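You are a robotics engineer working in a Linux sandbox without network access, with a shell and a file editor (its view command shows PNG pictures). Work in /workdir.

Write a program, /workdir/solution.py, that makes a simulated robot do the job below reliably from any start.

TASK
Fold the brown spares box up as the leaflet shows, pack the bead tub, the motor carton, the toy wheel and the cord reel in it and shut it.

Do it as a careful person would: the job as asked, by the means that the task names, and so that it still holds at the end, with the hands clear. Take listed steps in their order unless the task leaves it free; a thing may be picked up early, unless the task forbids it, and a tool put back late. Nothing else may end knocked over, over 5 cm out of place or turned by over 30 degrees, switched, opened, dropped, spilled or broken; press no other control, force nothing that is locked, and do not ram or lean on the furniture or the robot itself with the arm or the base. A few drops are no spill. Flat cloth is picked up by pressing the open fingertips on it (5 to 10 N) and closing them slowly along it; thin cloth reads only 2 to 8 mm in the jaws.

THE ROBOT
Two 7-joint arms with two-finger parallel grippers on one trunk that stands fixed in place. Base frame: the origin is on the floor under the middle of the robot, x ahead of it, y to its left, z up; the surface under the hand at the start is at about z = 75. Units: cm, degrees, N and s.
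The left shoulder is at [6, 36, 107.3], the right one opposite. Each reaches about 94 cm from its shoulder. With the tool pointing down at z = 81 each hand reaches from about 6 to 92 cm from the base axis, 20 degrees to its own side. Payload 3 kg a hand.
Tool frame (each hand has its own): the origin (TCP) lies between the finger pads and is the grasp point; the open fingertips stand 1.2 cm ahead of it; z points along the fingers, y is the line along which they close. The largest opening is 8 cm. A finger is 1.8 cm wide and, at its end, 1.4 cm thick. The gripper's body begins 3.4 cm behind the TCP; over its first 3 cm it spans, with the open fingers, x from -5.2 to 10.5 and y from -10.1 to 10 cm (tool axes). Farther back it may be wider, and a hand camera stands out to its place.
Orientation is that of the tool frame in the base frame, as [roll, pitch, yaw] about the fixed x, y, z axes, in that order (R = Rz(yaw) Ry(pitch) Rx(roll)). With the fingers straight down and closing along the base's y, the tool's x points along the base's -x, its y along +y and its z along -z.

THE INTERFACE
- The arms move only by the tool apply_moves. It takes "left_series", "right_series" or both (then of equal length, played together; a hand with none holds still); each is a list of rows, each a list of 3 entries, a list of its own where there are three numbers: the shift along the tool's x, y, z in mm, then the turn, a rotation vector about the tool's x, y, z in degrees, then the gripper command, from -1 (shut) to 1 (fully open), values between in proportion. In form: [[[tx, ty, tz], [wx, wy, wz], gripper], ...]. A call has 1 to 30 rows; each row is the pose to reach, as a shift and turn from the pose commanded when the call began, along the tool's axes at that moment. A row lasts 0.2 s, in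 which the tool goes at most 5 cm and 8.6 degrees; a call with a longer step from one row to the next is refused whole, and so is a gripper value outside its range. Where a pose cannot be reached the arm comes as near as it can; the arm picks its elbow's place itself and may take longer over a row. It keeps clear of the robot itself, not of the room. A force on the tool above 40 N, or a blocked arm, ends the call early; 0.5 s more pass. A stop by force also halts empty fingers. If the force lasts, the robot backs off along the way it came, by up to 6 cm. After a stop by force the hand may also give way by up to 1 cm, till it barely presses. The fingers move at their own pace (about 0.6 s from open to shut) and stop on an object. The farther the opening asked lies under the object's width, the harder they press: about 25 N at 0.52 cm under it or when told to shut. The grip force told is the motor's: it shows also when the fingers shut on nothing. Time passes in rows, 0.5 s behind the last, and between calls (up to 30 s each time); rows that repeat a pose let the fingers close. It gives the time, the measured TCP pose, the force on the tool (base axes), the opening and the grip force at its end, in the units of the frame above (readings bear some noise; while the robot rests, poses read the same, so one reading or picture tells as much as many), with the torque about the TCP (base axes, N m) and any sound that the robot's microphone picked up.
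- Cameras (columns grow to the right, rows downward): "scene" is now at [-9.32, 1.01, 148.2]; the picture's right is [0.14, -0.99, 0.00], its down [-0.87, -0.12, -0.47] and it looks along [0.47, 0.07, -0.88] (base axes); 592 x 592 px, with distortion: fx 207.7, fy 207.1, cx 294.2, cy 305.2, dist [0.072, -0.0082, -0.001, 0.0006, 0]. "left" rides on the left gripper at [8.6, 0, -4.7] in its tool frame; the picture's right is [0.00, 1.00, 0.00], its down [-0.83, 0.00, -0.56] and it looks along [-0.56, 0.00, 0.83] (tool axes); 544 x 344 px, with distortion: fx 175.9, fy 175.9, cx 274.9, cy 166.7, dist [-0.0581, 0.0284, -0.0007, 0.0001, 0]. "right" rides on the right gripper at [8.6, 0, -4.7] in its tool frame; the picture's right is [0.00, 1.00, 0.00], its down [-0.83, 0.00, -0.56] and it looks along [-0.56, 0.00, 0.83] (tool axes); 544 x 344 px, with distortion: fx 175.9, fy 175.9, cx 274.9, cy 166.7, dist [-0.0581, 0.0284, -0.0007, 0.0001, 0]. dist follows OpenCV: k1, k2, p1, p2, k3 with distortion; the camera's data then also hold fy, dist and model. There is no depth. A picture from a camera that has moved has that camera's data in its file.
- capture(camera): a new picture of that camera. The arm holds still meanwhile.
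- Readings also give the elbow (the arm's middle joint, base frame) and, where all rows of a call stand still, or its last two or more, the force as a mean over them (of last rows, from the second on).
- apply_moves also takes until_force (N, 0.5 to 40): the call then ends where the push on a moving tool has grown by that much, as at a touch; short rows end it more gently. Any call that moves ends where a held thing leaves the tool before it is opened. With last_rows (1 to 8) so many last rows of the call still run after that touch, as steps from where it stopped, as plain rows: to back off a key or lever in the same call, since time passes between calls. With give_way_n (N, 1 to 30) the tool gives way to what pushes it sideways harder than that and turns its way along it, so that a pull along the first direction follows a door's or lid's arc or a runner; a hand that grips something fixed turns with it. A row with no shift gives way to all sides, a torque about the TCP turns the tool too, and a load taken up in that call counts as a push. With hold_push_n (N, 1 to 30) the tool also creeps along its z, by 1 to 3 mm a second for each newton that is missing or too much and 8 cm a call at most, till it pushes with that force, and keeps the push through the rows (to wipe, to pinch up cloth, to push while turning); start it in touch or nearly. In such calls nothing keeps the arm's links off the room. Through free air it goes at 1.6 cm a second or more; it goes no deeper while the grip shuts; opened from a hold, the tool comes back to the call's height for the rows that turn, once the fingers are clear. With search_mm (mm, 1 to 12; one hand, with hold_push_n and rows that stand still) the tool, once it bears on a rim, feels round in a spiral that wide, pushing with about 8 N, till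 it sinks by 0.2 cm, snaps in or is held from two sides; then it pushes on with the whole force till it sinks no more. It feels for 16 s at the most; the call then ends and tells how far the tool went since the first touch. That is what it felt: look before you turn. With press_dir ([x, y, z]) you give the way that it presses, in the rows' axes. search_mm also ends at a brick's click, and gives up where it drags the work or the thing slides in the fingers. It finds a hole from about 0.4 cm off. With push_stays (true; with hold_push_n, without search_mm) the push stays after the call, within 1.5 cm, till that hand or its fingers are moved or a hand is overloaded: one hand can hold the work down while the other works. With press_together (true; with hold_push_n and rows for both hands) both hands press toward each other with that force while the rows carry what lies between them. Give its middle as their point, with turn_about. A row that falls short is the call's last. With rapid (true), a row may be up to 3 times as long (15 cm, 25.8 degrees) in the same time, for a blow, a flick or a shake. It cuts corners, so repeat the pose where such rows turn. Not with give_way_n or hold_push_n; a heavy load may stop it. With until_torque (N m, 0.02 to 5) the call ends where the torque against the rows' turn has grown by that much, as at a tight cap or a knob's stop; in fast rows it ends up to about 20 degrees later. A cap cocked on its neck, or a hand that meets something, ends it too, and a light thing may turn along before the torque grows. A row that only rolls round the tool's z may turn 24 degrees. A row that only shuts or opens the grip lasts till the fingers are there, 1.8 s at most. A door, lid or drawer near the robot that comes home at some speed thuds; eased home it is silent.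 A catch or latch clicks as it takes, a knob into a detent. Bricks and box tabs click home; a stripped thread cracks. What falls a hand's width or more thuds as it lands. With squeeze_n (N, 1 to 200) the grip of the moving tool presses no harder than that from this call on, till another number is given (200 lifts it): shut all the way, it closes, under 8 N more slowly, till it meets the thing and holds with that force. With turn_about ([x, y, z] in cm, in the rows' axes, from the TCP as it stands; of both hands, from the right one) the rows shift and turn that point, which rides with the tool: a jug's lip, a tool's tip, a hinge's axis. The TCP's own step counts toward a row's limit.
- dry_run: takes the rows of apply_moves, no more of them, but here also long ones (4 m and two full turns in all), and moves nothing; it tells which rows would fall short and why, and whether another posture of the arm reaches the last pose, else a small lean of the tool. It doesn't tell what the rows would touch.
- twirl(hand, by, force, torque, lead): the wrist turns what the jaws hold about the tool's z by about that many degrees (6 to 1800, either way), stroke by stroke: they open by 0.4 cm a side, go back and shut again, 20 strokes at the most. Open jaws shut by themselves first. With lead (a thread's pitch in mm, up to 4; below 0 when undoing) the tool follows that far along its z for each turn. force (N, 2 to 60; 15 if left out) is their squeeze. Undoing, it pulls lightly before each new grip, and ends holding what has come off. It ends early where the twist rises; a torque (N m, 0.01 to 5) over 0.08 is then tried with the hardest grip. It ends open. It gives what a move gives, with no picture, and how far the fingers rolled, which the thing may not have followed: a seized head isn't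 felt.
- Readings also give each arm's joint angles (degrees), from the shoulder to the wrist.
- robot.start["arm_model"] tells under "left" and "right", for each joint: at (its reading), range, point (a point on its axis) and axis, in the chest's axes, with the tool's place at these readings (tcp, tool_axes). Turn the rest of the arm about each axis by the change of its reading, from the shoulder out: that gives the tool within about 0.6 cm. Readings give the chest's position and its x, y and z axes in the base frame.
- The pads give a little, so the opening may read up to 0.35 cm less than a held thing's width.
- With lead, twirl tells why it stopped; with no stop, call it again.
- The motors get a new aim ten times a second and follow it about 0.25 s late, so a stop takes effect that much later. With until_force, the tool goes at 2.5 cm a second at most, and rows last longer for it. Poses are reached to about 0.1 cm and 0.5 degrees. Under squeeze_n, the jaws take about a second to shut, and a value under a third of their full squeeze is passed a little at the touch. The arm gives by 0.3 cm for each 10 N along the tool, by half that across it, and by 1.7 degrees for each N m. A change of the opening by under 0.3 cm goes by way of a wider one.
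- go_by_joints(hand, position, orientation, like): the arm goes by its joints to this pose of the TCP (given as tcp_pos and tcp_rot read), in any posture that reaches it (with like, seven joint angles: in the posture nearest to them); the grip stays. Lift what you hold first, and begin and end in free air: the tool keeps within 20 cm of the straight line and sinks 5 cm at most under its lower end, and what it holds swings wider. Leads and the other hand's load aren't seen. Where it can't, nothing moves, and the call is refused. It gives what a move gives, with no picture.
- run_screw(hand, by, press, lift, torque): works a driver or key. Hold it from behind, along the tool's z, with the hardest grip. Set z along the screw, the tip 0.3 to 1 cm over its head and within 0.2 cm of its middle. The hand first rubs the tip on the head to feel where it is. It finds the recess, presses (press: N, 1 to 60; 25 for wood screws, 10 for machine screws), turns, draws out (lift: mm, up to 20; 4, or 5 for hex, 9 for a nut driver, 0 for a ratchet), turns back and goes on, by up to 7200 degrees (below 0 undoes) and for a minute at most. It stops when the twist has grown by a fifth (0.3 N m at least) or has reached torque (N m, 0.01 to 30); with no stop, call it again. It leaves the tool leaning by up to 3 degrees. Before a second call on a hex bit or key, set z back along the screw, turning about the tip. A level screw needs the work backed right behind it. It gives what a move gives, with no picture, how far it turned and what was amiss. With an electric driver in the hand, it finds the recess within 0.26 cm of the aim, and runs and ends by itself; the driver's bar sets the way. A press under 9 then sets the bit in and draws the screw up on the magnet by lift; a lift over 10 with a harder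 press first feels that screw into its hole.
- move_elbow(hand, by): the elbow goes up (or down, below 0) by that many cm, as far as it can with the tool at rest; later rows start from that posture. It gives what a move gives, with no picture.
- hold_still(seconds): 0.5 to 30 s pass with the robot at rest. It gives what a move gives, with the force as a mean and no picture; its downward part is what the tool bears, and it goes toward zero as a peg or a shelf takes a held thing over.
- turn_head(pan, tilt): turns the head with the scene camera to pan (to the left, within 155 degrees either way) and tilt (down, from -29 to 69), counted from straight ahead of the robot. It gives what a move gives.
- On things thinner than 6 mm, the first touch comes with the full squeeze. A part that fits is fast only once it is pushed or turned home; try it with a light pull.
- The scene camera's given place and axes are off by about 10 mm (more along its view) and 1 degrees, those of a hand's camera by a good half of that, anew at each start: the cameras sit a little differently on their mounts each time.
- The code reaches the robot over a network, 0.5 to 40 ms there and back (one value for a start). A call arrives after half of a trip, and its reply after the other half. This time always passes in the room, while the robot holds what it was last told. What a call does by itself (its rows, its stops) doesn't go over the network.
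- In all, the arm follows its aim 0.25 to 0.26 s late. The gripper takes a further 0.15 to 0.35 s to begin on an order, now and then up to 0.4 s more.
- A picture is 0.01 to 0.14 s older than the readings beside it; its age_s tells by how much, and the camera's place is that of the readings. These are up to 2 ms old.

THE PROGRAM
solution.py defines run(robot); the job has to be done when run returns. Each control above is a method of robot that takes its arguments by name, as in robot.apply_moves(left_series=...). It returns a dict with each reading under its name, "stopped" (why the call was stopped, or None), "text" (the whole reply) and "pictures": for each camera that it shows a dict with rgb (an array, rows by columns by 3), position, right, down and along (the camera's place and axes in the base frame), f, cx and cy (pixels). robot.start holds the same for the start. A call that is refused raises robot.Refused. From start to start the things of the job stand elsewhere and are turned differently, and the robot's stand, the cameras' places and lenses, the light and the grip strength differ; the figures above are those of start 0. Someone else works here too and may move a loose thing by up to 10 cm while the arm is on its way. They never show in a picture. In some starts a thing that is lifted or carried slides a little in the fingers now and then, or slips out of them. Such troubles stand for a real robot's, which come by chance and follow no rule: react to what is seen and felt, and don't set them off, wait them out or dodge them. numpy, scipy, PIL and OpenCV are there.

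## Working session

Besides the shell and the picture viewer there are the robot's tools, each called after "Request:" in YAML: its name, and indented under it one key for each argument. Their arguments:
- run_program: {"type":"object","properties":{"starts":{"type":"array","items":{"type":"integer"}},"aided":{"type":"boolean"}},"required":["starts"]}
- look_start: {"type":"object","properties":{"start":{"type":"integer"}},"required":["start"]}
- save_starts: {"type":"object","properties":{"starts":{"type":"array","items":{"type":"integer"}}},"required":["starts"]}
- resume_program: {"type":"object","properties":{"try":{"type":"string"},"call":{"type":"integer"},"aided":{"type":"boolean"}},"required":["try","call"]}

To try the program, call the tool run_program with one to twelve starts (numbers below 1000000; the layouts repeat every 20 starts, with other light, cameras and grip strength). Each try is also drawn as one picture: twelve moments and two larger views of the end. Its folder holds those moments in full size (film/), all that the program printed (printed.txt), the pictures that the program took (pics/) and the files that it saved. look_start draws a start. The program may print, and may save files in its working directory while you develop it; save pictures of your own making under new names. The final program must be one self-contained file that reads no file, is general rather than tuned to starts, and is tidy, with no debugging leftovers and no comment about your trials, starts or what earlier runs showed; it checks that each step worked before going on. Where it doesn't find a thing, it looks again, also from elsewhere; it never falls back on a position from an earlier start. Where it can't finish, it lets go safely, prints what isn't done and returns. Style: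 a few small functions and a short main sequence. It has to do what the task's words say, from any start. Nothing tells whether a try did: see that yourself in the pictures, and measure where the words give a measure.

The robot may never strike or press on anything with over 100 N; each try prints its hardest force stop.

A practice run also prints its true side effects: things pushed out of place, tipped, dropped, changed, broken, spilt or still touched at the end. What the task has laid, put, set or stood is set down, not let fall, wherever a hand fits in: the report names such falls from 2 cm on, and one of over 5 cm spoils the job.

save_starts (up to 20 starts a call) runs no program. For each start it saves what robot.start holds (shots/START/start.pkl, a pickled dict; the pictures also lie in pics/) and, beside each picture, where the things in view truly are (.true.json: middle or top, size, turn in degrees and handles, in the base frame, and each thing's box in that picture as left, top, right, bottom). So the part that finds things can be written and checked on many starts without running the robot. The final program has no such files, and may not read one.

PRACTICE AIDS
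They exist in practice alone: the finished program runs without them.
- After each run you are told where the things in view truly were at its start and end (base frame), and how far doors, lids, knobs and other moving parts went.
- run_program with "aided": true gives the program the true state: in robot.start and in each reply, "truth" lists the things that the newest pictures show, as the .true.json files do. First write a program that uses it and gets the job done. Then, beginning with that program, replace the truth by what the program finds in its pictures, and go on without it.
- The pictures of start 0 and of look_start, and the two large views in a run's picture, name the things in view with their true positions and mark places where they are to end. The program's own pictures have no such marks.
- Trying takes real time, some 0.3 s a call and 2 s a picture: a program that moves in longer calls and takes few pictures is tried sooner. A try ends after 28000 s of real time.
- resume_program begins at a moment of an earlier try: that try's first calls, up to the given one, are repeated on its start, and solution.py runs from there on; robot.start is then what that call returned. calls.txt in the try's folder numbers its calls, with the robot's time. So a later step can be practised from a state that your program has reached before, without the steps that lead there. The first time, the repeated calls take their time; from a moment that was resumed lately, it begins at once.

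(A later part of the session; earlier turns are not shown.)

View /workdir/v/all.png

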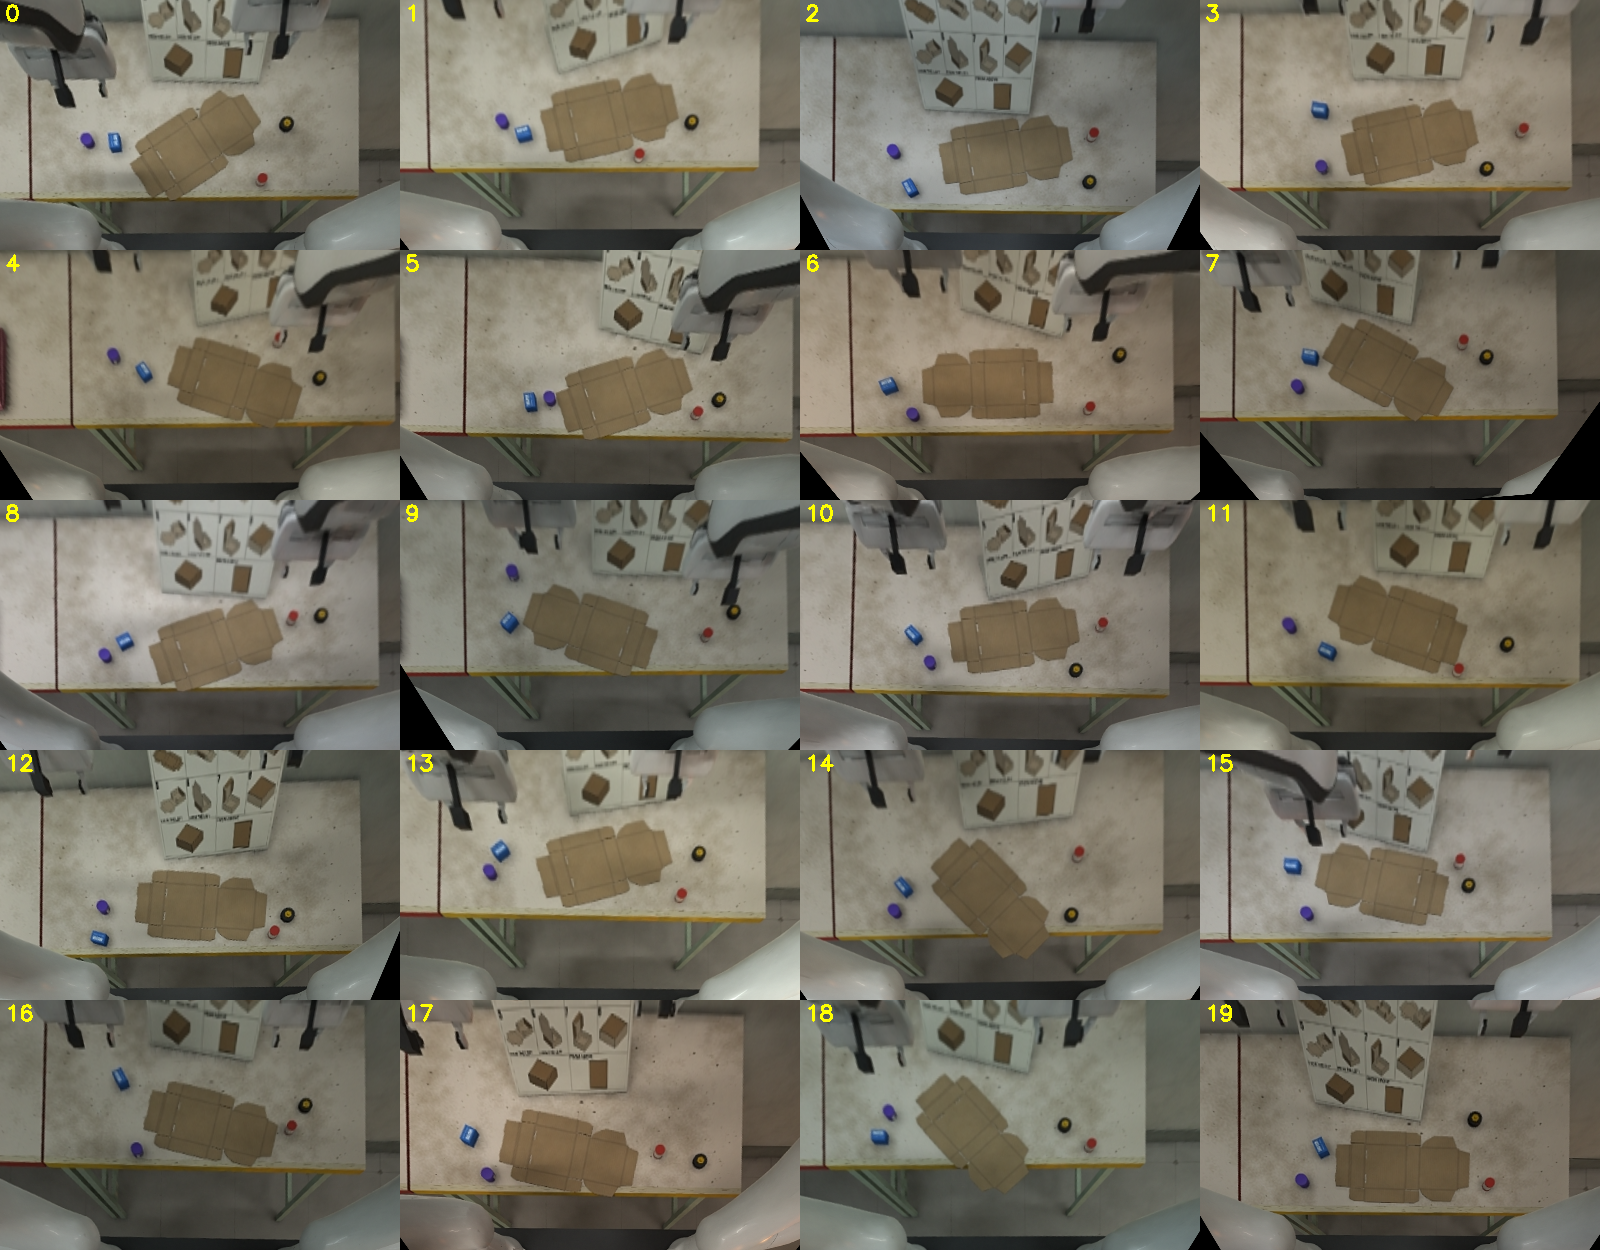

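Request:
run_program:
  starts: [0]
  aided: true

```text
start 0: the program ran to its end; ended at 9 s after 14 calls; force stops 0; side effects: none; picture: runs/003_start0/film.png
truly, at the start (base frame, cm): brown spares box middle [47.1, 7.1, 75.1], turned -147.0 degrees; bead tub middle [51.7, 43.5, 76.3], turned 126.0 degrees; brown spares box inside top [47.2, 6.9, 75.3], turned -147.0 degrees; motor carton middle [50.9, 32.9, 76.3], turned -175.0 degrees; toy wheel middle [58.0, -34.1, 76.0], turned 43.0 degrees; cord reel middle [36.0, -24.1, 76.3], turned 169.0 degrees; brown spares box right lid wing middle [50.1, -16.5, 75.1], turned to 0.0 degrees (shut 90.0, open 0.0); brown spares box inner wall middle [38.0, 21.2, 75.1], turned to -0.0 degrees (shut 90.0, open 0.0); brown spares box left front ear middle [50.8, 22.3, 75.1], turned to -0.0 degrees (shut 90.0, open 0.0); brown spares box lid middle [58.5, -10.7, 75.1], turned to 0.0 degrees (shut 90.0, open 0.0); brown spares box wall top middle [39.6, 18.7, 75.1], turned to -0.0 degrees (shut 90.0, open 0.0); brown spares box front wall middle [41.2, 16.2, 75.1], turned to -0.0 degrees (shut 90.0, open 0.0); brown spares box lid flap middle [63.9, -19.0, 75.1], turned to 0.0 degrees (shut 90.0, open 0.0); brown spares box right back ear middle [43.4, -8.1, 75.1], turned to 0.0 degrees (shut 90.0, open 0.0); brown spares box back wall middle [53.0, -2.0, 75.1], turned to -0.0 degrees (shut 90.0, open 0.0); brown spares box left lid wing middle [67.3, -5.4, 75.1], turned to 0.0 degrees (shut 90.0, open 0.0)
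truly, at the end (base frame, cm): brown spares box middle [47.1, 7.1, 75.1], turned -147.0 degrees; bead tub middle [51.7, 43.5, 76.3], turned 126.0 degrees; brown spares box inside top [47.2, 6.9, 75.3], turned -147.0 degrees; motor carton middle [50.9, 32.9, 76.3], turned -175.0 degrees; toy wheel middle [58.0, -34.1, 76.0], turned 43.0 degrees; cord reel middle [36.0, -24.1, 76.3], turned 169.0 degrees; leaflet middle [84.8, -2.7, 88.3], turned -92.0 degrees; brown spares box left back ear middle [62.4, 4.2, 75.1], turned to 0.0 degrees (shut 90.0, open 0.0); brown spares box left lid wing middle [67.3, -5.4, 75.1], turned to 0.0 degrees (shut 90.0, open 0.0); brown spares box left side middle [56.6, 13.2, 75.1], turned to -0.0 degrees (shut 90.0, open 0.0); brown spares box back wall middle [53.0, -2.0, 75.1], turned to -0.0 degrees (shut 90.0, open 0.0); brown spares box lid middle [58.5, -10.7, 75.1], turned to 0.0 degrees (shut 90.0, open 0.0); brown spares box left front ear middle [50.8, 22.3, 75.1], turned to -0.0 degrees (shut 90.0, open 0.0); brown spares box inner wall middle [38.0, 21.2, 75.1], turned to -0.0 degrees (shut 90.0, open 0.0); brown spares box lid flap middle [63.9, -19.0, 75.1], turned to 0.0 degrees (shut 90.0, open 0.0); brown spares box wall top middle [39.6, 18.7, 75.1], turned to -0.0 degrees (shut 90.0, open 0.0)
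truly, parts that move: brown spares box right lid wing turns from 90 (shut) to 0 (open) degrees: 0 at the start, 0 to 0 on the way, 0 at the end; brown spares box inner wall turns from 90 (shut) to 0 (open) degrees: -0 at the start, -0 to -0 on the way, -0 at the end; brown spares box left front ear turns from 90 (shut) to 0 (open) degrees: -0 at the start, -0 to -0 on the way, -0 at the end; brown spares box lid turns from 90 (shut) to 0 (open) degrees: 0 at the start, 0 to 0 on the way, 0 at the end; brown spares box wall top turns from 90 (shut) to 0 (open) degrees: -0 at the start, -0 to -0 on the way, -0 at the end; brown spares box front wall turns from 90 (shut) to 0 (open) degrees: -0 at the start, -0 to -0 on the way, -0 at the end; brown spares box lid flap turns from 90 (shut) to 0 (open) degrees: 0 at the start, 0 to 0 on the way, 0 at the end; brown spares box right back ear turns from 90 (shut) to 0 (open) degrees: 0 at the start, 0 to 0 on the way, 0 at the end
t_force: [-0.4, 0.4, -0.4]
right_wrist_torque: [-0.01, -0.02, 0.05]
right_width: 7.99
right_gripper_force: 0.1
right_joint angles: [23.7, 23.5, -5.8, 119.3, -40.1, 11.2, 56.8]
right_elbow: [24.76, -29.07, 132.94]
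chest position: [-0.0, -0.01, 107.28]
chest axes: [[1.0, -0.0001, 0.0], [0.0001, 1.0, 0.0], [0.0, 0.0, 1.0]]
head pan, tilt: [8.1, 62.0]
t: 5.1
left_tcp_pos: [42.8, 29.26, 101.8]
left_tcp_rot: [-180.0, 0.0, -179.9]
left_ft_force: [-0.3, 0.0, 0.3]
left_wrist_torque: [0.01, -0.02, -0.02]
left_width: 7.96
left_gripper_force: 0.1
left_joint angles: [5.2, -27.0, 5.3, 154.2, 3.0, 52.8, 8.1]
left_elbow: [-0.83, 36.02, 139.18]
right_tcp_pos: [67.97, -3.01, 92.0]
right_tcp_rot: [-179.8, 30.0, 179.9]
right_ft_force: [0.8, 0.0, -0.6]
right_wrist_torque: [-0.01, 0.01, -0.02]
right_width: 7.99
right_gripper_force: 0.0
right_joint angles: [31.6, 29.0, -4.4, 109.1, -38.5, 19.1, 62.6]
right_elbow: [25.48, -24.66, 130.77]
chest position: [-0.0, 0.0, 107.28]
chest axes: [[1.0, 0.0001, 0.0], [-0.0001, 1.0, 0.0], [0.0, 0.0, 1.0]]
head pan, tilt: [8.1, 62.0]
t: 7.4
left_tcp_pos: [45.01, 40.01, 105.01]
left_tcp_rot: [-180.0, 0.0, 180.0]
left_ft_force: [0.3, 0.2, 0.2]
left_wrist_torque: [0.03, 0.04, 0.01]
left_width: 7.96
left_gripper_force: 0.0
left_joint angles: [-1.6, -26.0, -4.1, 148.4, -2.1, 57.6, -4.1]
left_elbow: [-0.44, 36.32, 139.45]
right_tcp_pos: [66.01, 7.05, 91.95]
right_tcp_rot: [-179.8, 30.0, 179.9]
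right_ft_force: [1.2, 0.1, -0.5]
right_wrist_torque: [0.02, -0.01, 0.03]
right_width: 7.99
right_gripper_force: 0.0
right_joint angles: [41.5, 34.8, -5.6, 98.8, -34.9, 26.5, 66.5]
right_elbow: [24.92, -20.28, 128.78]
chest position: [-0.0, -0.02, 107.28]
chest axes: [[1.0, 0.0002, 0.0], [-0.0002, 1.0, 0.0001], [0.0, -0.0001, 1.0]]
head pan, tilt: [8.1, 62.0]
t: 9.1
left_tcp_pos: [44.99, 39.97, 105.0]
left_tcp_rot: [-180.0, 0.0, 180.0]
left_ft_force: [0.2, 0.2, 0.0]
left_wrist_torque: [0.0, -0.03, 0.0]
left_width: 7.96
left_gripper_force: 0.0
left_joint angles: [-1.5, -26.1, -4.1, 148.4, -2.1, 57.6, -4.1]
left_elbow: [-0.44, 36.32, 139.45]
right_tcp_pos: [67.97, 6.97, 100.05]
right_tcp_rot: [-179.8, 29.9, 179.9]
right_ft_force: [0.5, -0.8, -0.7]
right_wrist_torque: [0.02, 0.02, 0.02]
right_width: 7.99
right_gripper_force: 0.0
right_joint angles: [38.6, 30.3, -2.3, 93.9, -29.6, 35.0, 58.4]
right_elbow: [24.24, -22.08, 130.27]
chest position: [-0.01, -0.01, 107.28]
chest axes: [[1.0, 0.0, 0.0001], [0.0, 1.0, 0.0], [-0.0001, 0.0, 1.0]]
head pan, tilt: [8.1, 62.0]
```

```bash
cd /workdir; ls runs/003_start0 runs/003_start0/*/; cat runs/003_start0/calls.txt; head -20 runs/003_start0/printed.txt; python3 -c "
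import cv2,glob,numpy as np
f=sorted(glob.glob('runs/003_start0/pics/*right.png'))
print(f)
ims=[cv2.imread(x)[::-1,::-1] for x in f[-6:]]
cv2.imwrite('v/a.png',np.vstack([np.hstack(ims[:3]),np.hstack(ims[3:])]))
"
```

```text
runs/003_start0:
calls.txt
film
film.png
pics
printed.txt
solution.py

runs/003_start0/film/:
00_0s.png
01_0s.png
02_0s.png
03_5s.png
04_5s.png
05_5s.png
06_5s.png
07_5s.png
08_5s.png
09_9s.png
10_9s.png
11_9s.png

runs/003_start0/pics/:
000_left.json
000_left.png
000_right.json
000_right.png
000_scene.json
000_scene.png
002_right.json
002_right.png
004_right.json
004_right.png
006_right.json
006_right.png
009_right.json
009_right.png
012_right.json
012_right.png
015_right.json
015_right.png
1 1.6 s go_by_joints
2 1.6 s capture
3 2.7 s go_by_joints
4 2.7 s capture
5 3.9 s go_by_joints
6 3.9 s capture
7 5.1 s go_by_joints
8 5.1 s capture
9 6.3 s go_by_joints
10 7.4 s go_by_joints
11 7.5 s capture
12 8.2 s go_by_joints
13 9.1 s go_by_joints
14 9.1 s capture
{'name': 'brown spares box', 'centre': [47.1, 7.1, 75.1], 'size': [17.3, 16.3, 0.3], 'yaw': -147.0, 'tilt': 0, 'foot_top_z': [75.0, 75.3]}
{'name': 'bead tub', 'centre': [51.7, 43.5, 76.3], 'size': [4.6, 4.6, 2.6], 'yaw': 126.0, 'tilt': 0, 'foot_top_z': [75.0, 77.6]}
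{'name': 'brown spares box inside', 'top': [47.2, 6.9, 75.3], 'size': [14.6, 12.6], 'yaw': -147.0}
{'name': 'motor carton', 'centre': [50.9, 32.9, 76.3], 'size': [5.6, 4.0, 2.6], 'yaw': -175.0, 'tilt': 0, 'foot_top_z': [75.0, 77.6]}
{'name': 'toy wheel', 'centre': [58.0, -34.1, 76.0], 'size': [5.4, 5.4, 2.0], 'yaw': 43.0, 'tilt': 0, 'foot_top_z': [75.0, 77.0]}
{'name': 'cord reel', 'centre': [36.0, -24.1, 76.3], 'size': [3.8, 3.8, 2.6], 'yaw': 169.0, 'tilt': 0, 'foot_top_z': [75.0, 77.6]}
{'name': 'brown spares box right lid wing', 'centre': [50.1, -16.5, 75.1], 'handles': [[49.4, -18.4, 75.1]], 'moves': 'turns', 'axis': [-0.54, 0.84, 0.0], 'pivot': [51.6, -15.1, 75.1], 'now': 0.0, 'shut_open': [90.0, 0.0]}
{'name': 'brown spares box inner wall', 'centre': [38.0, 21.2, 75.1], 'handles': [[37.1, 22.7, 75.1]], 'moves': 'turns', 'axis': [0.84, 0.54, 0.0], 'pivot': [39.5, 19.0, 75.1], 'now': -0.0, 'shut_open': [90.0, 0.0]}
{'name': 'brown spares box left front ear', 'centre': [50.8, 22.3, 75.1], 'handles': [[48.7, 23.6, 75.1]], 'moves': 'turns', 'axis': [0.84, 0.54, 0.0], 'pivot': [52.4, 19.8, 75.1], 'now': -0.0, 'shut_open': [90.0, 0.0]}
{'name': 'brown spares box lid', 'centre': [58.5, -10.7, 75.1], 'moves': 'turns', 'axis': [-0.84, -0.54, 0.0], 'pivot': [54.4, -4.2, 75.1], 'now': 0.0, 'shut_open': [90.0, 0.0]}
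{'name': 'brown spares box wall top', 'centre': [39.6, 18.7, 75.1], 'moves': 'turns', 'axis': [0.84, 0.54, 0.0], 'pivot': [39.8, 18.4, 75.1], 'now': -0.0, 'shut_open': [90.0, 0.0]}
{'name': 'brown spares box front wall', 'centre': [41.2, 16.2, 75.1], 'moves': 'turns', 'axis': [0.84, 0.54, 0.0], 'pivot': [42.7, 14.0, 75.1], 'now': -0.0, 'shut_open': [90.0, 0.0]}
{'name': 'brown spares box lid flap', 'centre': [63.9, -19.0, 75.1], 'handles': [[64.7, -20.2, 75.1]], 'moves': 'turns', 'axis': [-0.84, -0.54, 0.0], 'pivot': [62.7, -17.1, 75.1], 'now': 0.0, 'shut_open': [90.0, 0.0]}
{'name': 'brown spares box right back ear', 'centre': [43.4, -8.1, 75.1], 'handles': [[45.0, -9.7, 75.1]], 'moves': 'turns', 'axis': [-0.84, -0.54, 0.0], 'pivot': [41.8, -5.6, 75.1], 'now': 0.0, 'shut_open': [90.0, 0.0]}
{'name': 'brown spares box back wall', 'centre': [53.0, -2.0, 75.1], 'moves': 'turns', 'axis': [-0.84, -0.54, 0.0], 'pivot': [51.5, 0.2, 75.1], 'now': -0.0, 'shut_open': [90.0, 0.0]}
{'name': 'brown spares box left lid wing', 'centre': [67.3, -5.4, 75.1], 'handles': [[69.4, -5.6, 75.1]], 'moves': 'turns', 'axis': [0.54, -0.84, 0.0], 'pivot': [65.4, -6.2, 75.1], 'now': 0.0, 'shut_open': [90.0, 0.0]}
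t: 1.6
left_tcp_pos: [42.82, 29.24, 101.81]
left_tcp_rot: [-180.0, 0.0, 180.0]
left_ft_force: [-0.3, 0.0, -0.4]
['runs/003_start0/pics/000_right.png', 'runs/003_start0/pics/002_right.png', 'runs/003_start0/pics/004_right.png', 'runs/003_start0/pics/006_right.png', 'runs/003_start0/pics/009_right.png', 'runs/003_start0/pics/012_right.png', 'runs/003_start0/pics/015_right.png']
```

View /workdir/v/a.png

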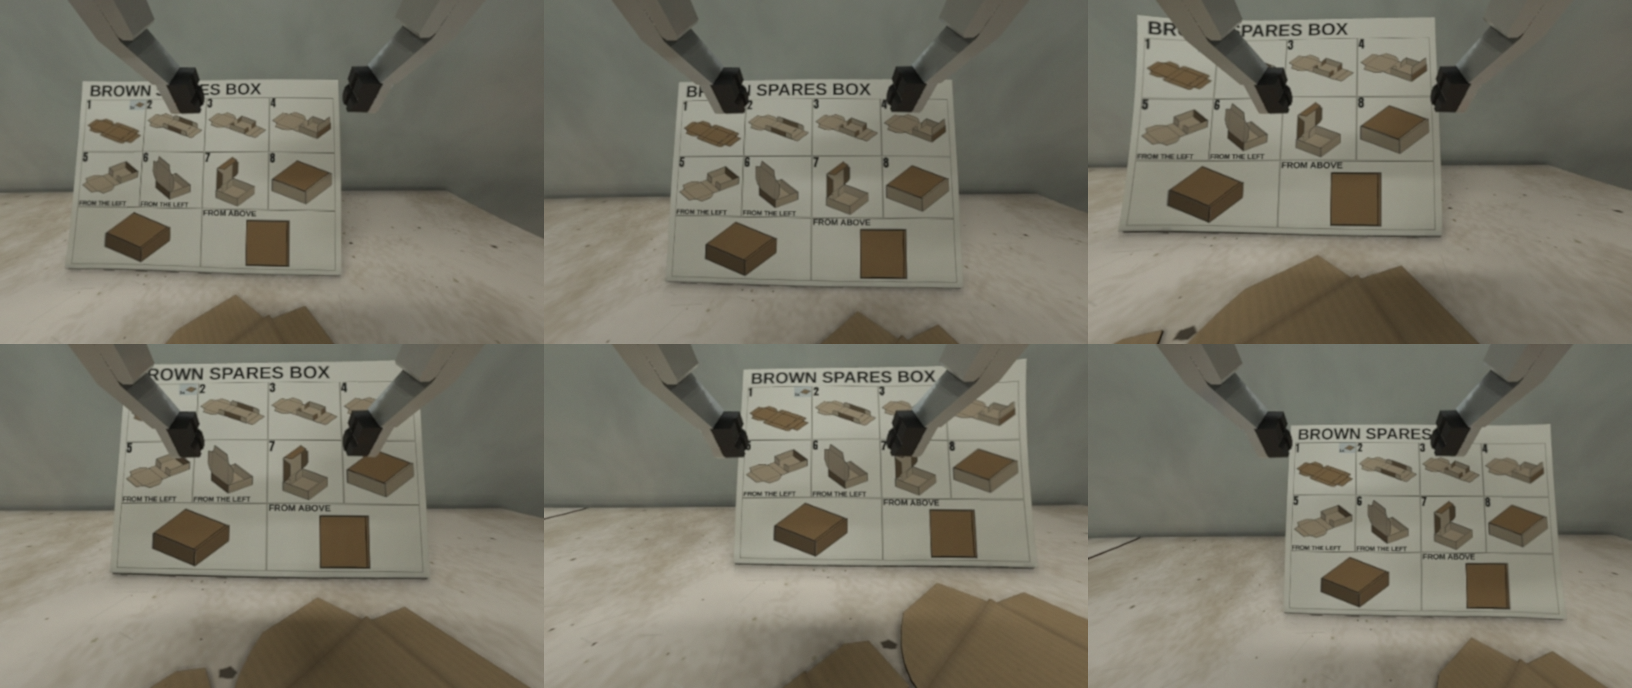

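View /workdir/runs/003_start0/film.png

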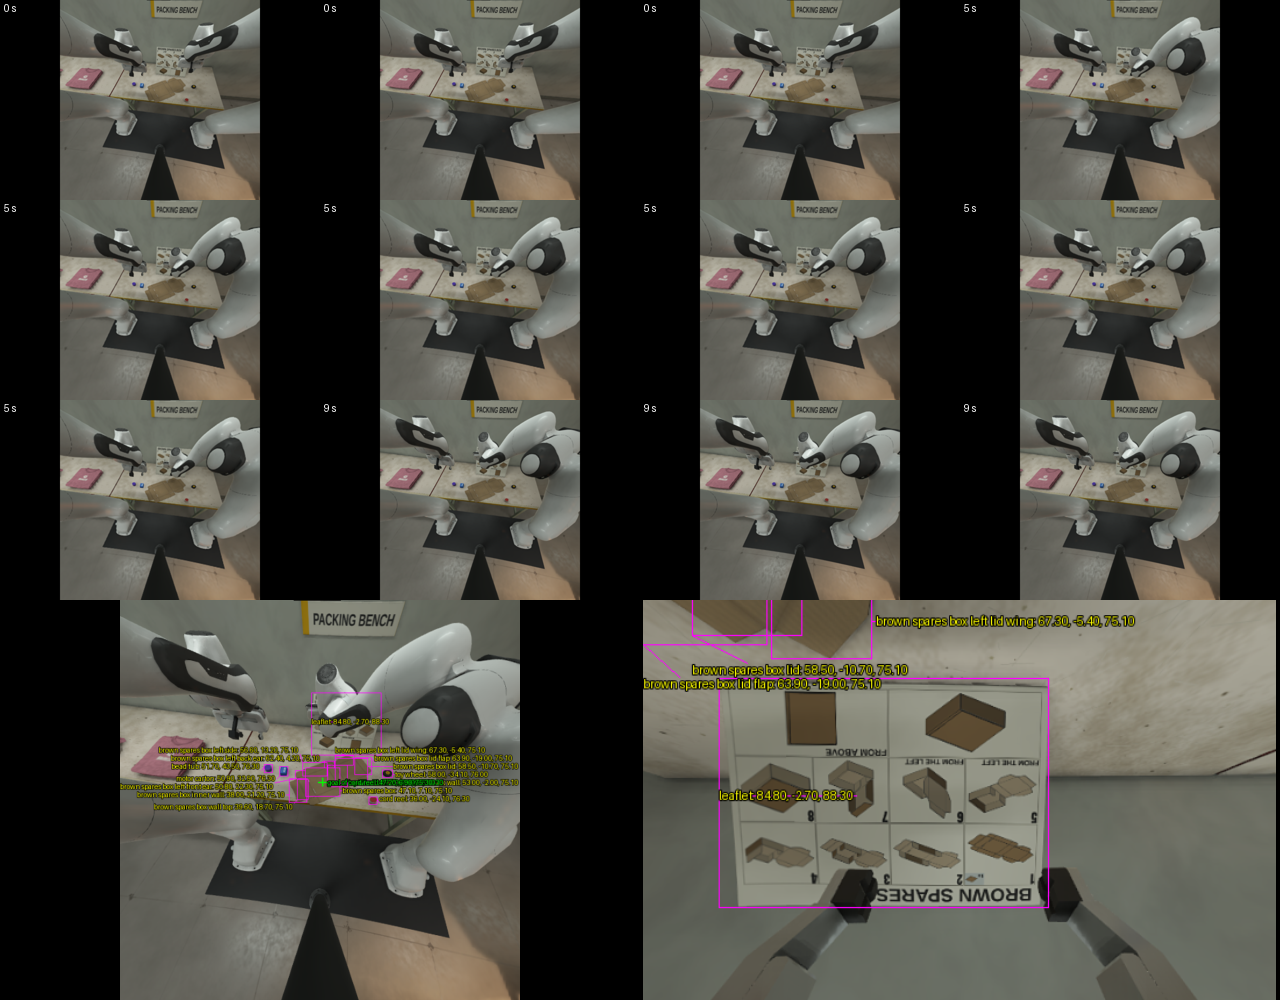

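```bash
cd /workdir; cat > solution.py <<'E'
import numpy as np
from scipy.spatial.transform import Rotation as Rot
def run(robot):
    s=robot.start
    def go(hand,pos,R,g=1):
        return robot.go_by_joints(hand=hand,position=list(pos),orientation=list(Rot.from_matrix(R).as_euler('xyz',degrees=True)))
    D=np.diag([-1.,1,-1])
    R=Rot.from_euler('y',-20,degrees=True).as_matrix()@D
    robot.go_by_joints(hand='left',position=[45,45,105],orientation=[180,0,180])
    for z,x in [(99,83),(90,77.5)]:
      for y in [-18,-8,2,12]:
        try:
            r=go('right',(x,y,z),R)
            robot.capture(camera='right')
        except Exception as e: print(e)
E
```

```text
(no output)
```

Request:
run_program:
  starts: [0]

```text
start 0: the program ran to its end; ended at 14 s after 16 calls; force stops 0; side effects: none; picture: runs/004_start0/film.png
truly, at the start (base frame, cm): brown spares box middle [47.1, 7.1, 75.1], turned -147.0 degrees; bead tub middle [51.7, 43.5, 76.3], turned 126.0 degrees; brown spares box inside top [47.2, 6.9, 75.3], turned -147.0 degrees; motor carton middle [50.9, 32.9, 76.3], turned -175.0 degrees; toy wheel middle [58.0, -34.1, 76.0], turned 43.0 degrees; cord reel middle [36.0, -24.1, 76.3], turned 169.0 degrees; brown spares box right lid wing middle [50.1, -16.5, 75.1], turned to 0.0 degrees (shut 90.0, open 0.0); brown spares box inner wall middle [38.0, 21.2, 75.1], turned to -0.0 degrees (shut 90.0, open 0.0); brown spares box left front ear middle [50.8, 22.3, 75.1], turned to -0.0 degrees (shut 90.0, open 0.0); brown spares box lid middle [58.5, -10.7, 75.1], turned to 0.0 degrees (shut 90.0, open 0.0); brown spares box wall top middle [39.6, 18.7, 75.1], turned to -0.0 degrees (shut 90.0, open 0.0); brown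 spares box front wall middle [41.2, 16.2, 75.1], turned to -0.0 degrees (shut 90.0, open 0.0); brown spares box lid flap middle [63.9, -19.0, 75.1], turned to 0.0 degrees (shut 90.0, open 0.0); brown spares box right back ear middle [43.4, -8.1, 75.1], turned to 0.0 degrees (shut 90.0, open 0.0); brown spares box back wall middle [53.0, -2.0, 75.1], turned to -0.0 degrees (shut 90.0, open 0.0); brown spares box left lid wing middle [67.3, -5.4, 75.1], turned to 0.0 degrees (shut 90.0, open 0.0)
truly, at the end (base frame, cm): brown spares box middle [47.1, 7.1, 75.1], turned -147.0 degrees; bead tub middle [51.7, 43.5, 76.3], turned 126.0 degrees; brown spares box inside top [47.2, 6.9, 75.3], turned -147.0 degrees; motor carton middle [50.9, 32.9, 76.3], turned -175.0 degrees; toy wheel middle [58.0, -34.1, 76.0], turned 43.0 degrees; cord reel middle [36.0, -24.1, 76.3], turned 169.0 degrees; leaflet middle [84.8, -2.7, 88.3], turned -92.0 degrees; brown spares box left back ear middle [62.4, 4.2, 75.1], turned to 0.0 degrees (shut 90.0, open 0.0); brown spares box left lid wing middle [67.3, -5.4, 75.1], turned to 0.0 degrees (shut 90.0, open 0.0); brown spares box left side middle [56.6, 13.2, 75.1], turned to -0.0 degrees (shut 90.0, open 0.0); brown spares box back wall middle [53.0, -2.0, 75.1], turned to -0.0 degrees (shut 90.0, open 0.0); brown spares box left front ear middle [50.8, 22.3, 75.1], turned to -0.0 degrees (shut 90.0, open 0.0); brown spares box lid middle [58.5, -10.7, 75.1], turned to 0.0 degrees (shut 90.0, open 0.0); brown spares box lid flap middle [63.9, -19.0, 75.1], turned to 0.0 degrees (shut 90.0, open 0.0); brown spares box inner wall middle [38.0, 21.2, 75.1], turned to -0.0 degrees (shut 90.0, open 0.0); brown spares box front wall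 middle [41.2, 16.2, 75.1], turned to -0.0 degrees (shut 90.0, open 0.0)
truly, parts that move: brown spares box right lid wing turns from 90 (shut) to 0 (open) degrees: 0 at the start, 0 to 0 on the way, 0 at the end; brown spares box inner wall turns from 90 (shut) to 0 (open) degrees: -0 at the start, -0 to -0 on the way, -0 at the end; brown spares box left front ear turns from 90 (shut) to 0 (open) degrees: -0 at the start, -0 to -0 on the way, -0 at the end; brown spares box lid turns from 90 (shut) to 0 (open) degrees: 0 at the start, 0 to 0 on the way, 0 at the end; brown spares box wall top turns from 90 (shut) to 0 (open) degrees: -0 at the start, -0 to -0 on the way, -0 at the end; brown spares box front wall turns from 90 (shut) to 0 (open) degrees: -0 at the start, -0 to -0 on the way, -0 at the end; brown spares box lid flap turns from 90 (shut) to 0 (open) degrees: 0 at the start, 0 to 0 on the way, 0 at the end; brown spares box right back ear turns from 90 (shut) to 0 (open) degrees: 0 at the start, 0 to 0 on the way, 0 at the end
it found no way there; nothing moved
```

```bash
cd /workdir; python3 -c "
import cv2,glob,numpy as np
f=sorted(glob.glob('runs/004_start0/pics/*right.png'))[1:]
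print(f)
ims=[cv2.resize(cv2.imread(x)[::-1,::-1][40:260,120:420],None,fx=2,fy=2,interpolation=cv2.INTER_CUBIC) for x in f]
while len(ims)<9: ims.append(ims[0]*0)
cv2.imwrite('v/a.png',np.vstack([np.hstack(ims[:3]),np.hstack(ims[3:6]),np.hstack(ims[6:])]))
"
```

```text
['runs/004_start0/pics/003_right.png', 'runs/004_start0/pics/006_right.png', 'runs/004_start0/pics/008_right.png', 'runs/004_start0/pics/011_right.png', 'runs/004_start0/pics/014_right.png', 'runs/004_start0/pics/016_right.png', 'runs/004_start0/pics/018_right.png']
```

View /workdir/v/a.png

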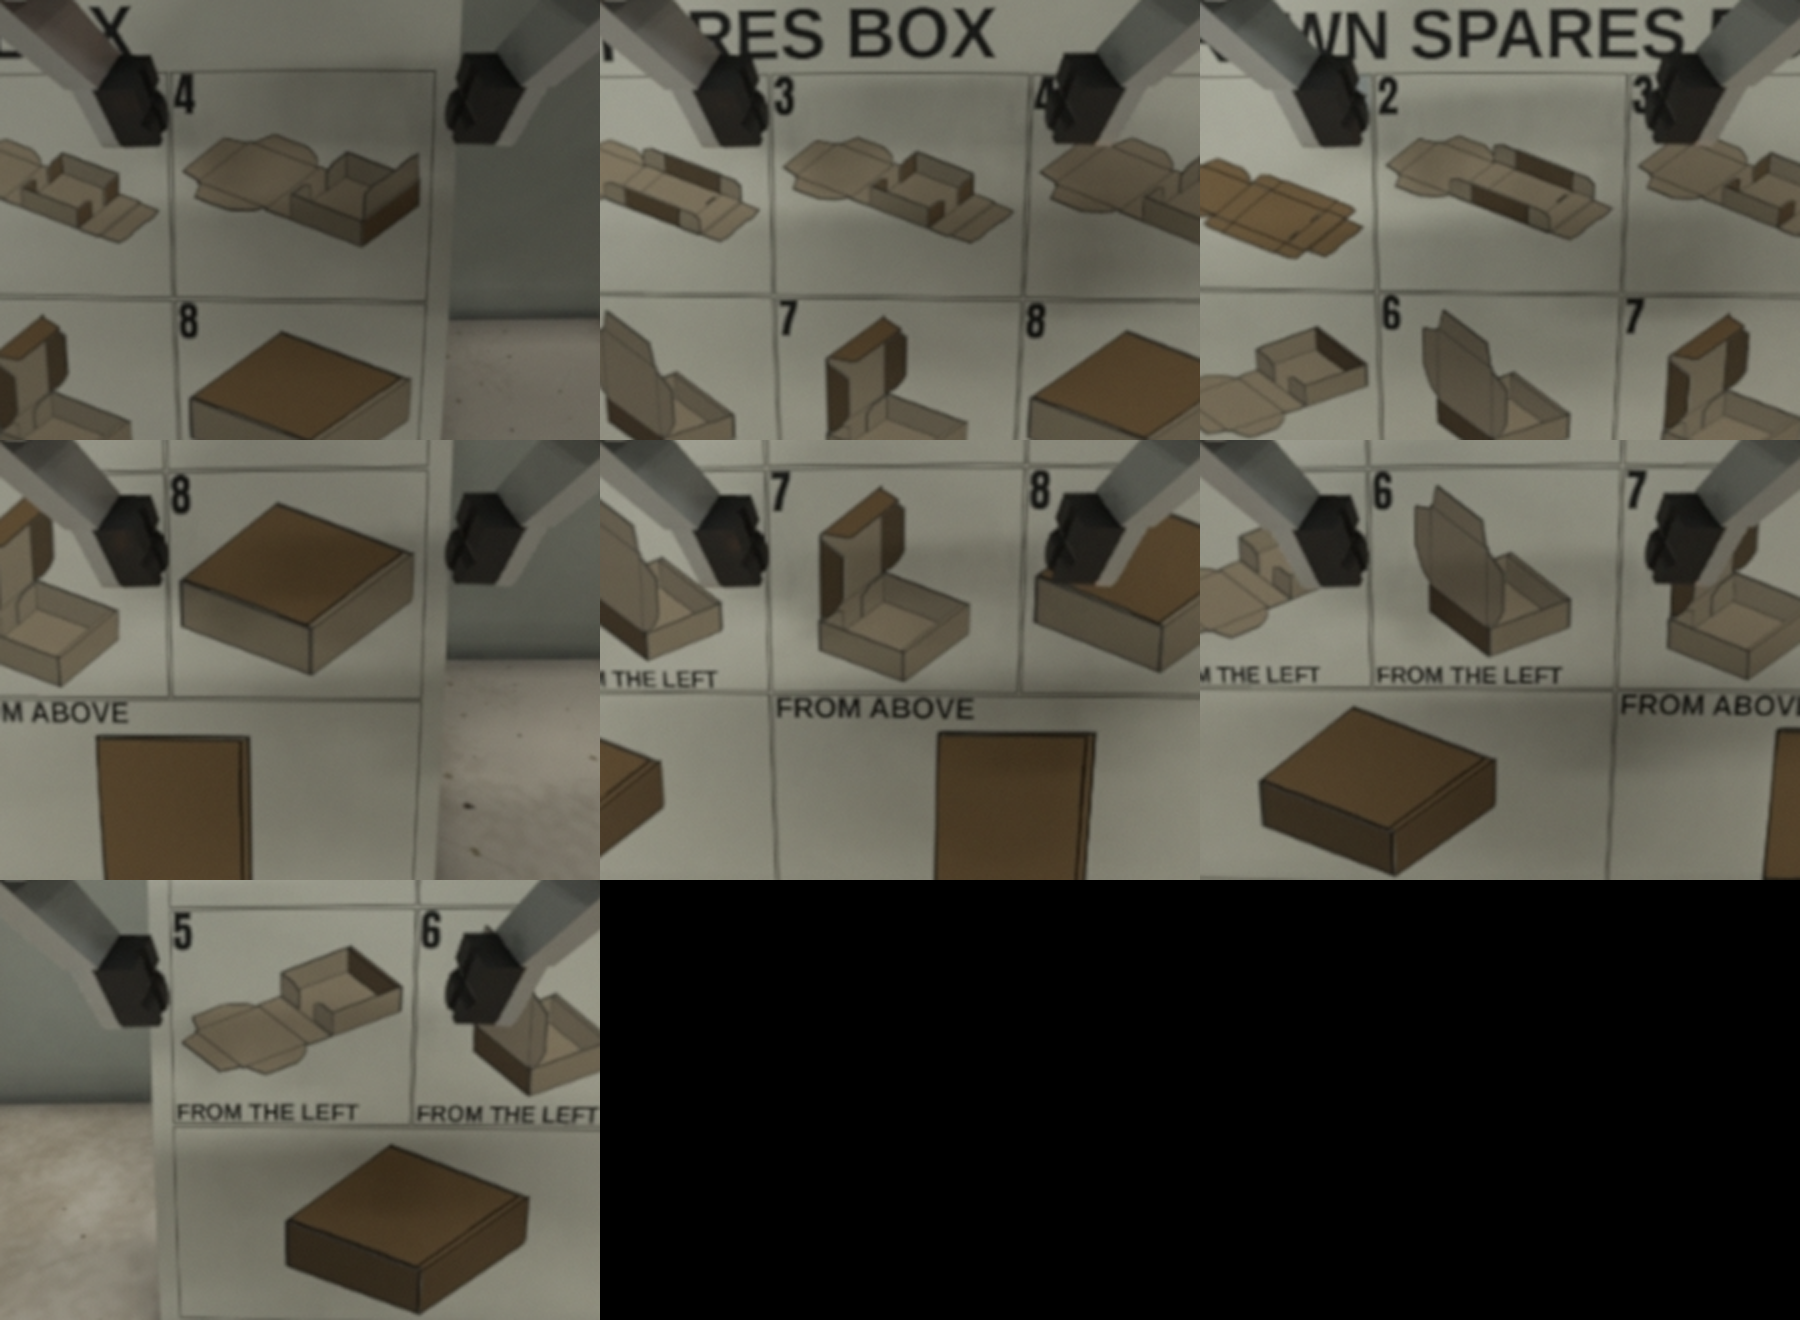

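```bash
cd /workdir; cat > geo.py <<'E'
import json,glob,numpy as np,collections
acc=collections.defaultdict(list)
poses={}
for s in range(20):
    T={}
    for c in ['scene','left','right']:
        for t in json.load(open(f'/workdir/shots/{s}/pics/000_{c}.true.json'))['things']: T[t['name']]=t
    b=T['brown spares box']
    d=np.array(T['brown spares box lid']['centre'])-T['brown spares box inner wall']['centre']
    ey=d[:2]/np.linalg.norm(d[:2]); ex=np.array([ey[1],-ey[0]])
    c=np.array(b['centre'][:2])
    poses[s]=(c[0],c[1],np.degrees(np.arctan2(ex[1],ex[0])))
    M=np.array([ex,ey])
    for n,t in T.items():
        if 'box' not in n: continue
        for k in ['centre','pivot','top']:
            if k in t: acc[n,k].append(M@(np.array(t[k][:2])-c))
        if 'handles' in t: acc[n,'h'].append(M@(np.array(t['handles'][0][:2])-c))
        if 'axis' in t: acc[n,'axis'].append(M@(np.array(t['axis'][:2])))
for k in sorted(acc): print(k,np.mean(acc[k],0).round(2),np.std(acc[k],0).round(2),len(acc[k]))
json.dump(poses,open('poses.json','w'))
E
python3 geo.py
cat > lib.py <<'E'
import numpy as np,cv2,pickle,json
def proj(p,P):
    d=np.array(P,float)-p['position']
    w=d@np.array(p['along'])
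    x=d@np.array(p['right'])/w;y=d@np.array(p['down'])/w
    r=x*x+y*y;k=p['dist'];s=1+k[0]*r+k[1]*r*r
    xd=x*s+2*k[2]*x*y+k[3]*(r+2*x*x); yd=y*s+k[2]*(r+2*y*y)+2*k[3]*x*y
    return p['cx']+p['f']*xd,p['cy']+p['fy']*yd
def load(f):
    p=json.load(open(f.replace('.png','.json')));p['rgb']=cv2.imread(f)[:,:,::-1];p['position']=np.array(p['position']);return p
E
python3 - <<'E'
from lib import *
poses=json.load(open('poses.json'))
ims=[]
for s,c in [(1,'right'),(19,'left'),(17,'left'),(0,'right')]:
    d=pickle.load(open(f'shots/{s}/start.pkl','rb'))
    p=d['pictures'][c]
    cx,cy,a=poses[str(s)];a=np.radians(a)
    V,U=np.meshgrid(np.arange(-22,38,1/16),np.arange(-16,16,1/16))
    P=np.stack([cx+U*np.cos(a)-V*np.sin(a),cy+U*np.sin(a)+V*np.cos(a),U*0+75.3],-1)
    u,v=proj(p,P)
    im=cv2.remap(p['rgb'],u.astype('f4'),v.astype('f4'),cv2.INTER_CUBIC)[:,:,::-1].copy()
    for x in range(-20,38,5): cv2.line(im,((x+22)*16,0),((x+22)*16,10),(0,0,255));cv2.putText(im,str(x),((x+22)*16,22),0,0.4,(0,0,255))
    ims.append(im)
cv2.imwrite('v/a.png',np.vstack([np.hstack(ims[:2]),np.hstack(ims[2:])]))
E
```

```text
Traceback (most recent call last):
  File "/workdir/geo.py", line 9, in <module>
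    d=np.array(T['brown spares box lid']['centre'])-T['brown spares box inner wall']['centre']
                                                    ~^^^^^^^^^^^^^^^^^^^^^^^^^^^^^^^
KeyError: 'brown spares box inner wall'
Traceback (most recent call last):
  File "<stdin>", line 2, in <module>
FileNotFoundError: [Errno 2] No such file or directory: 'poses.json'
```

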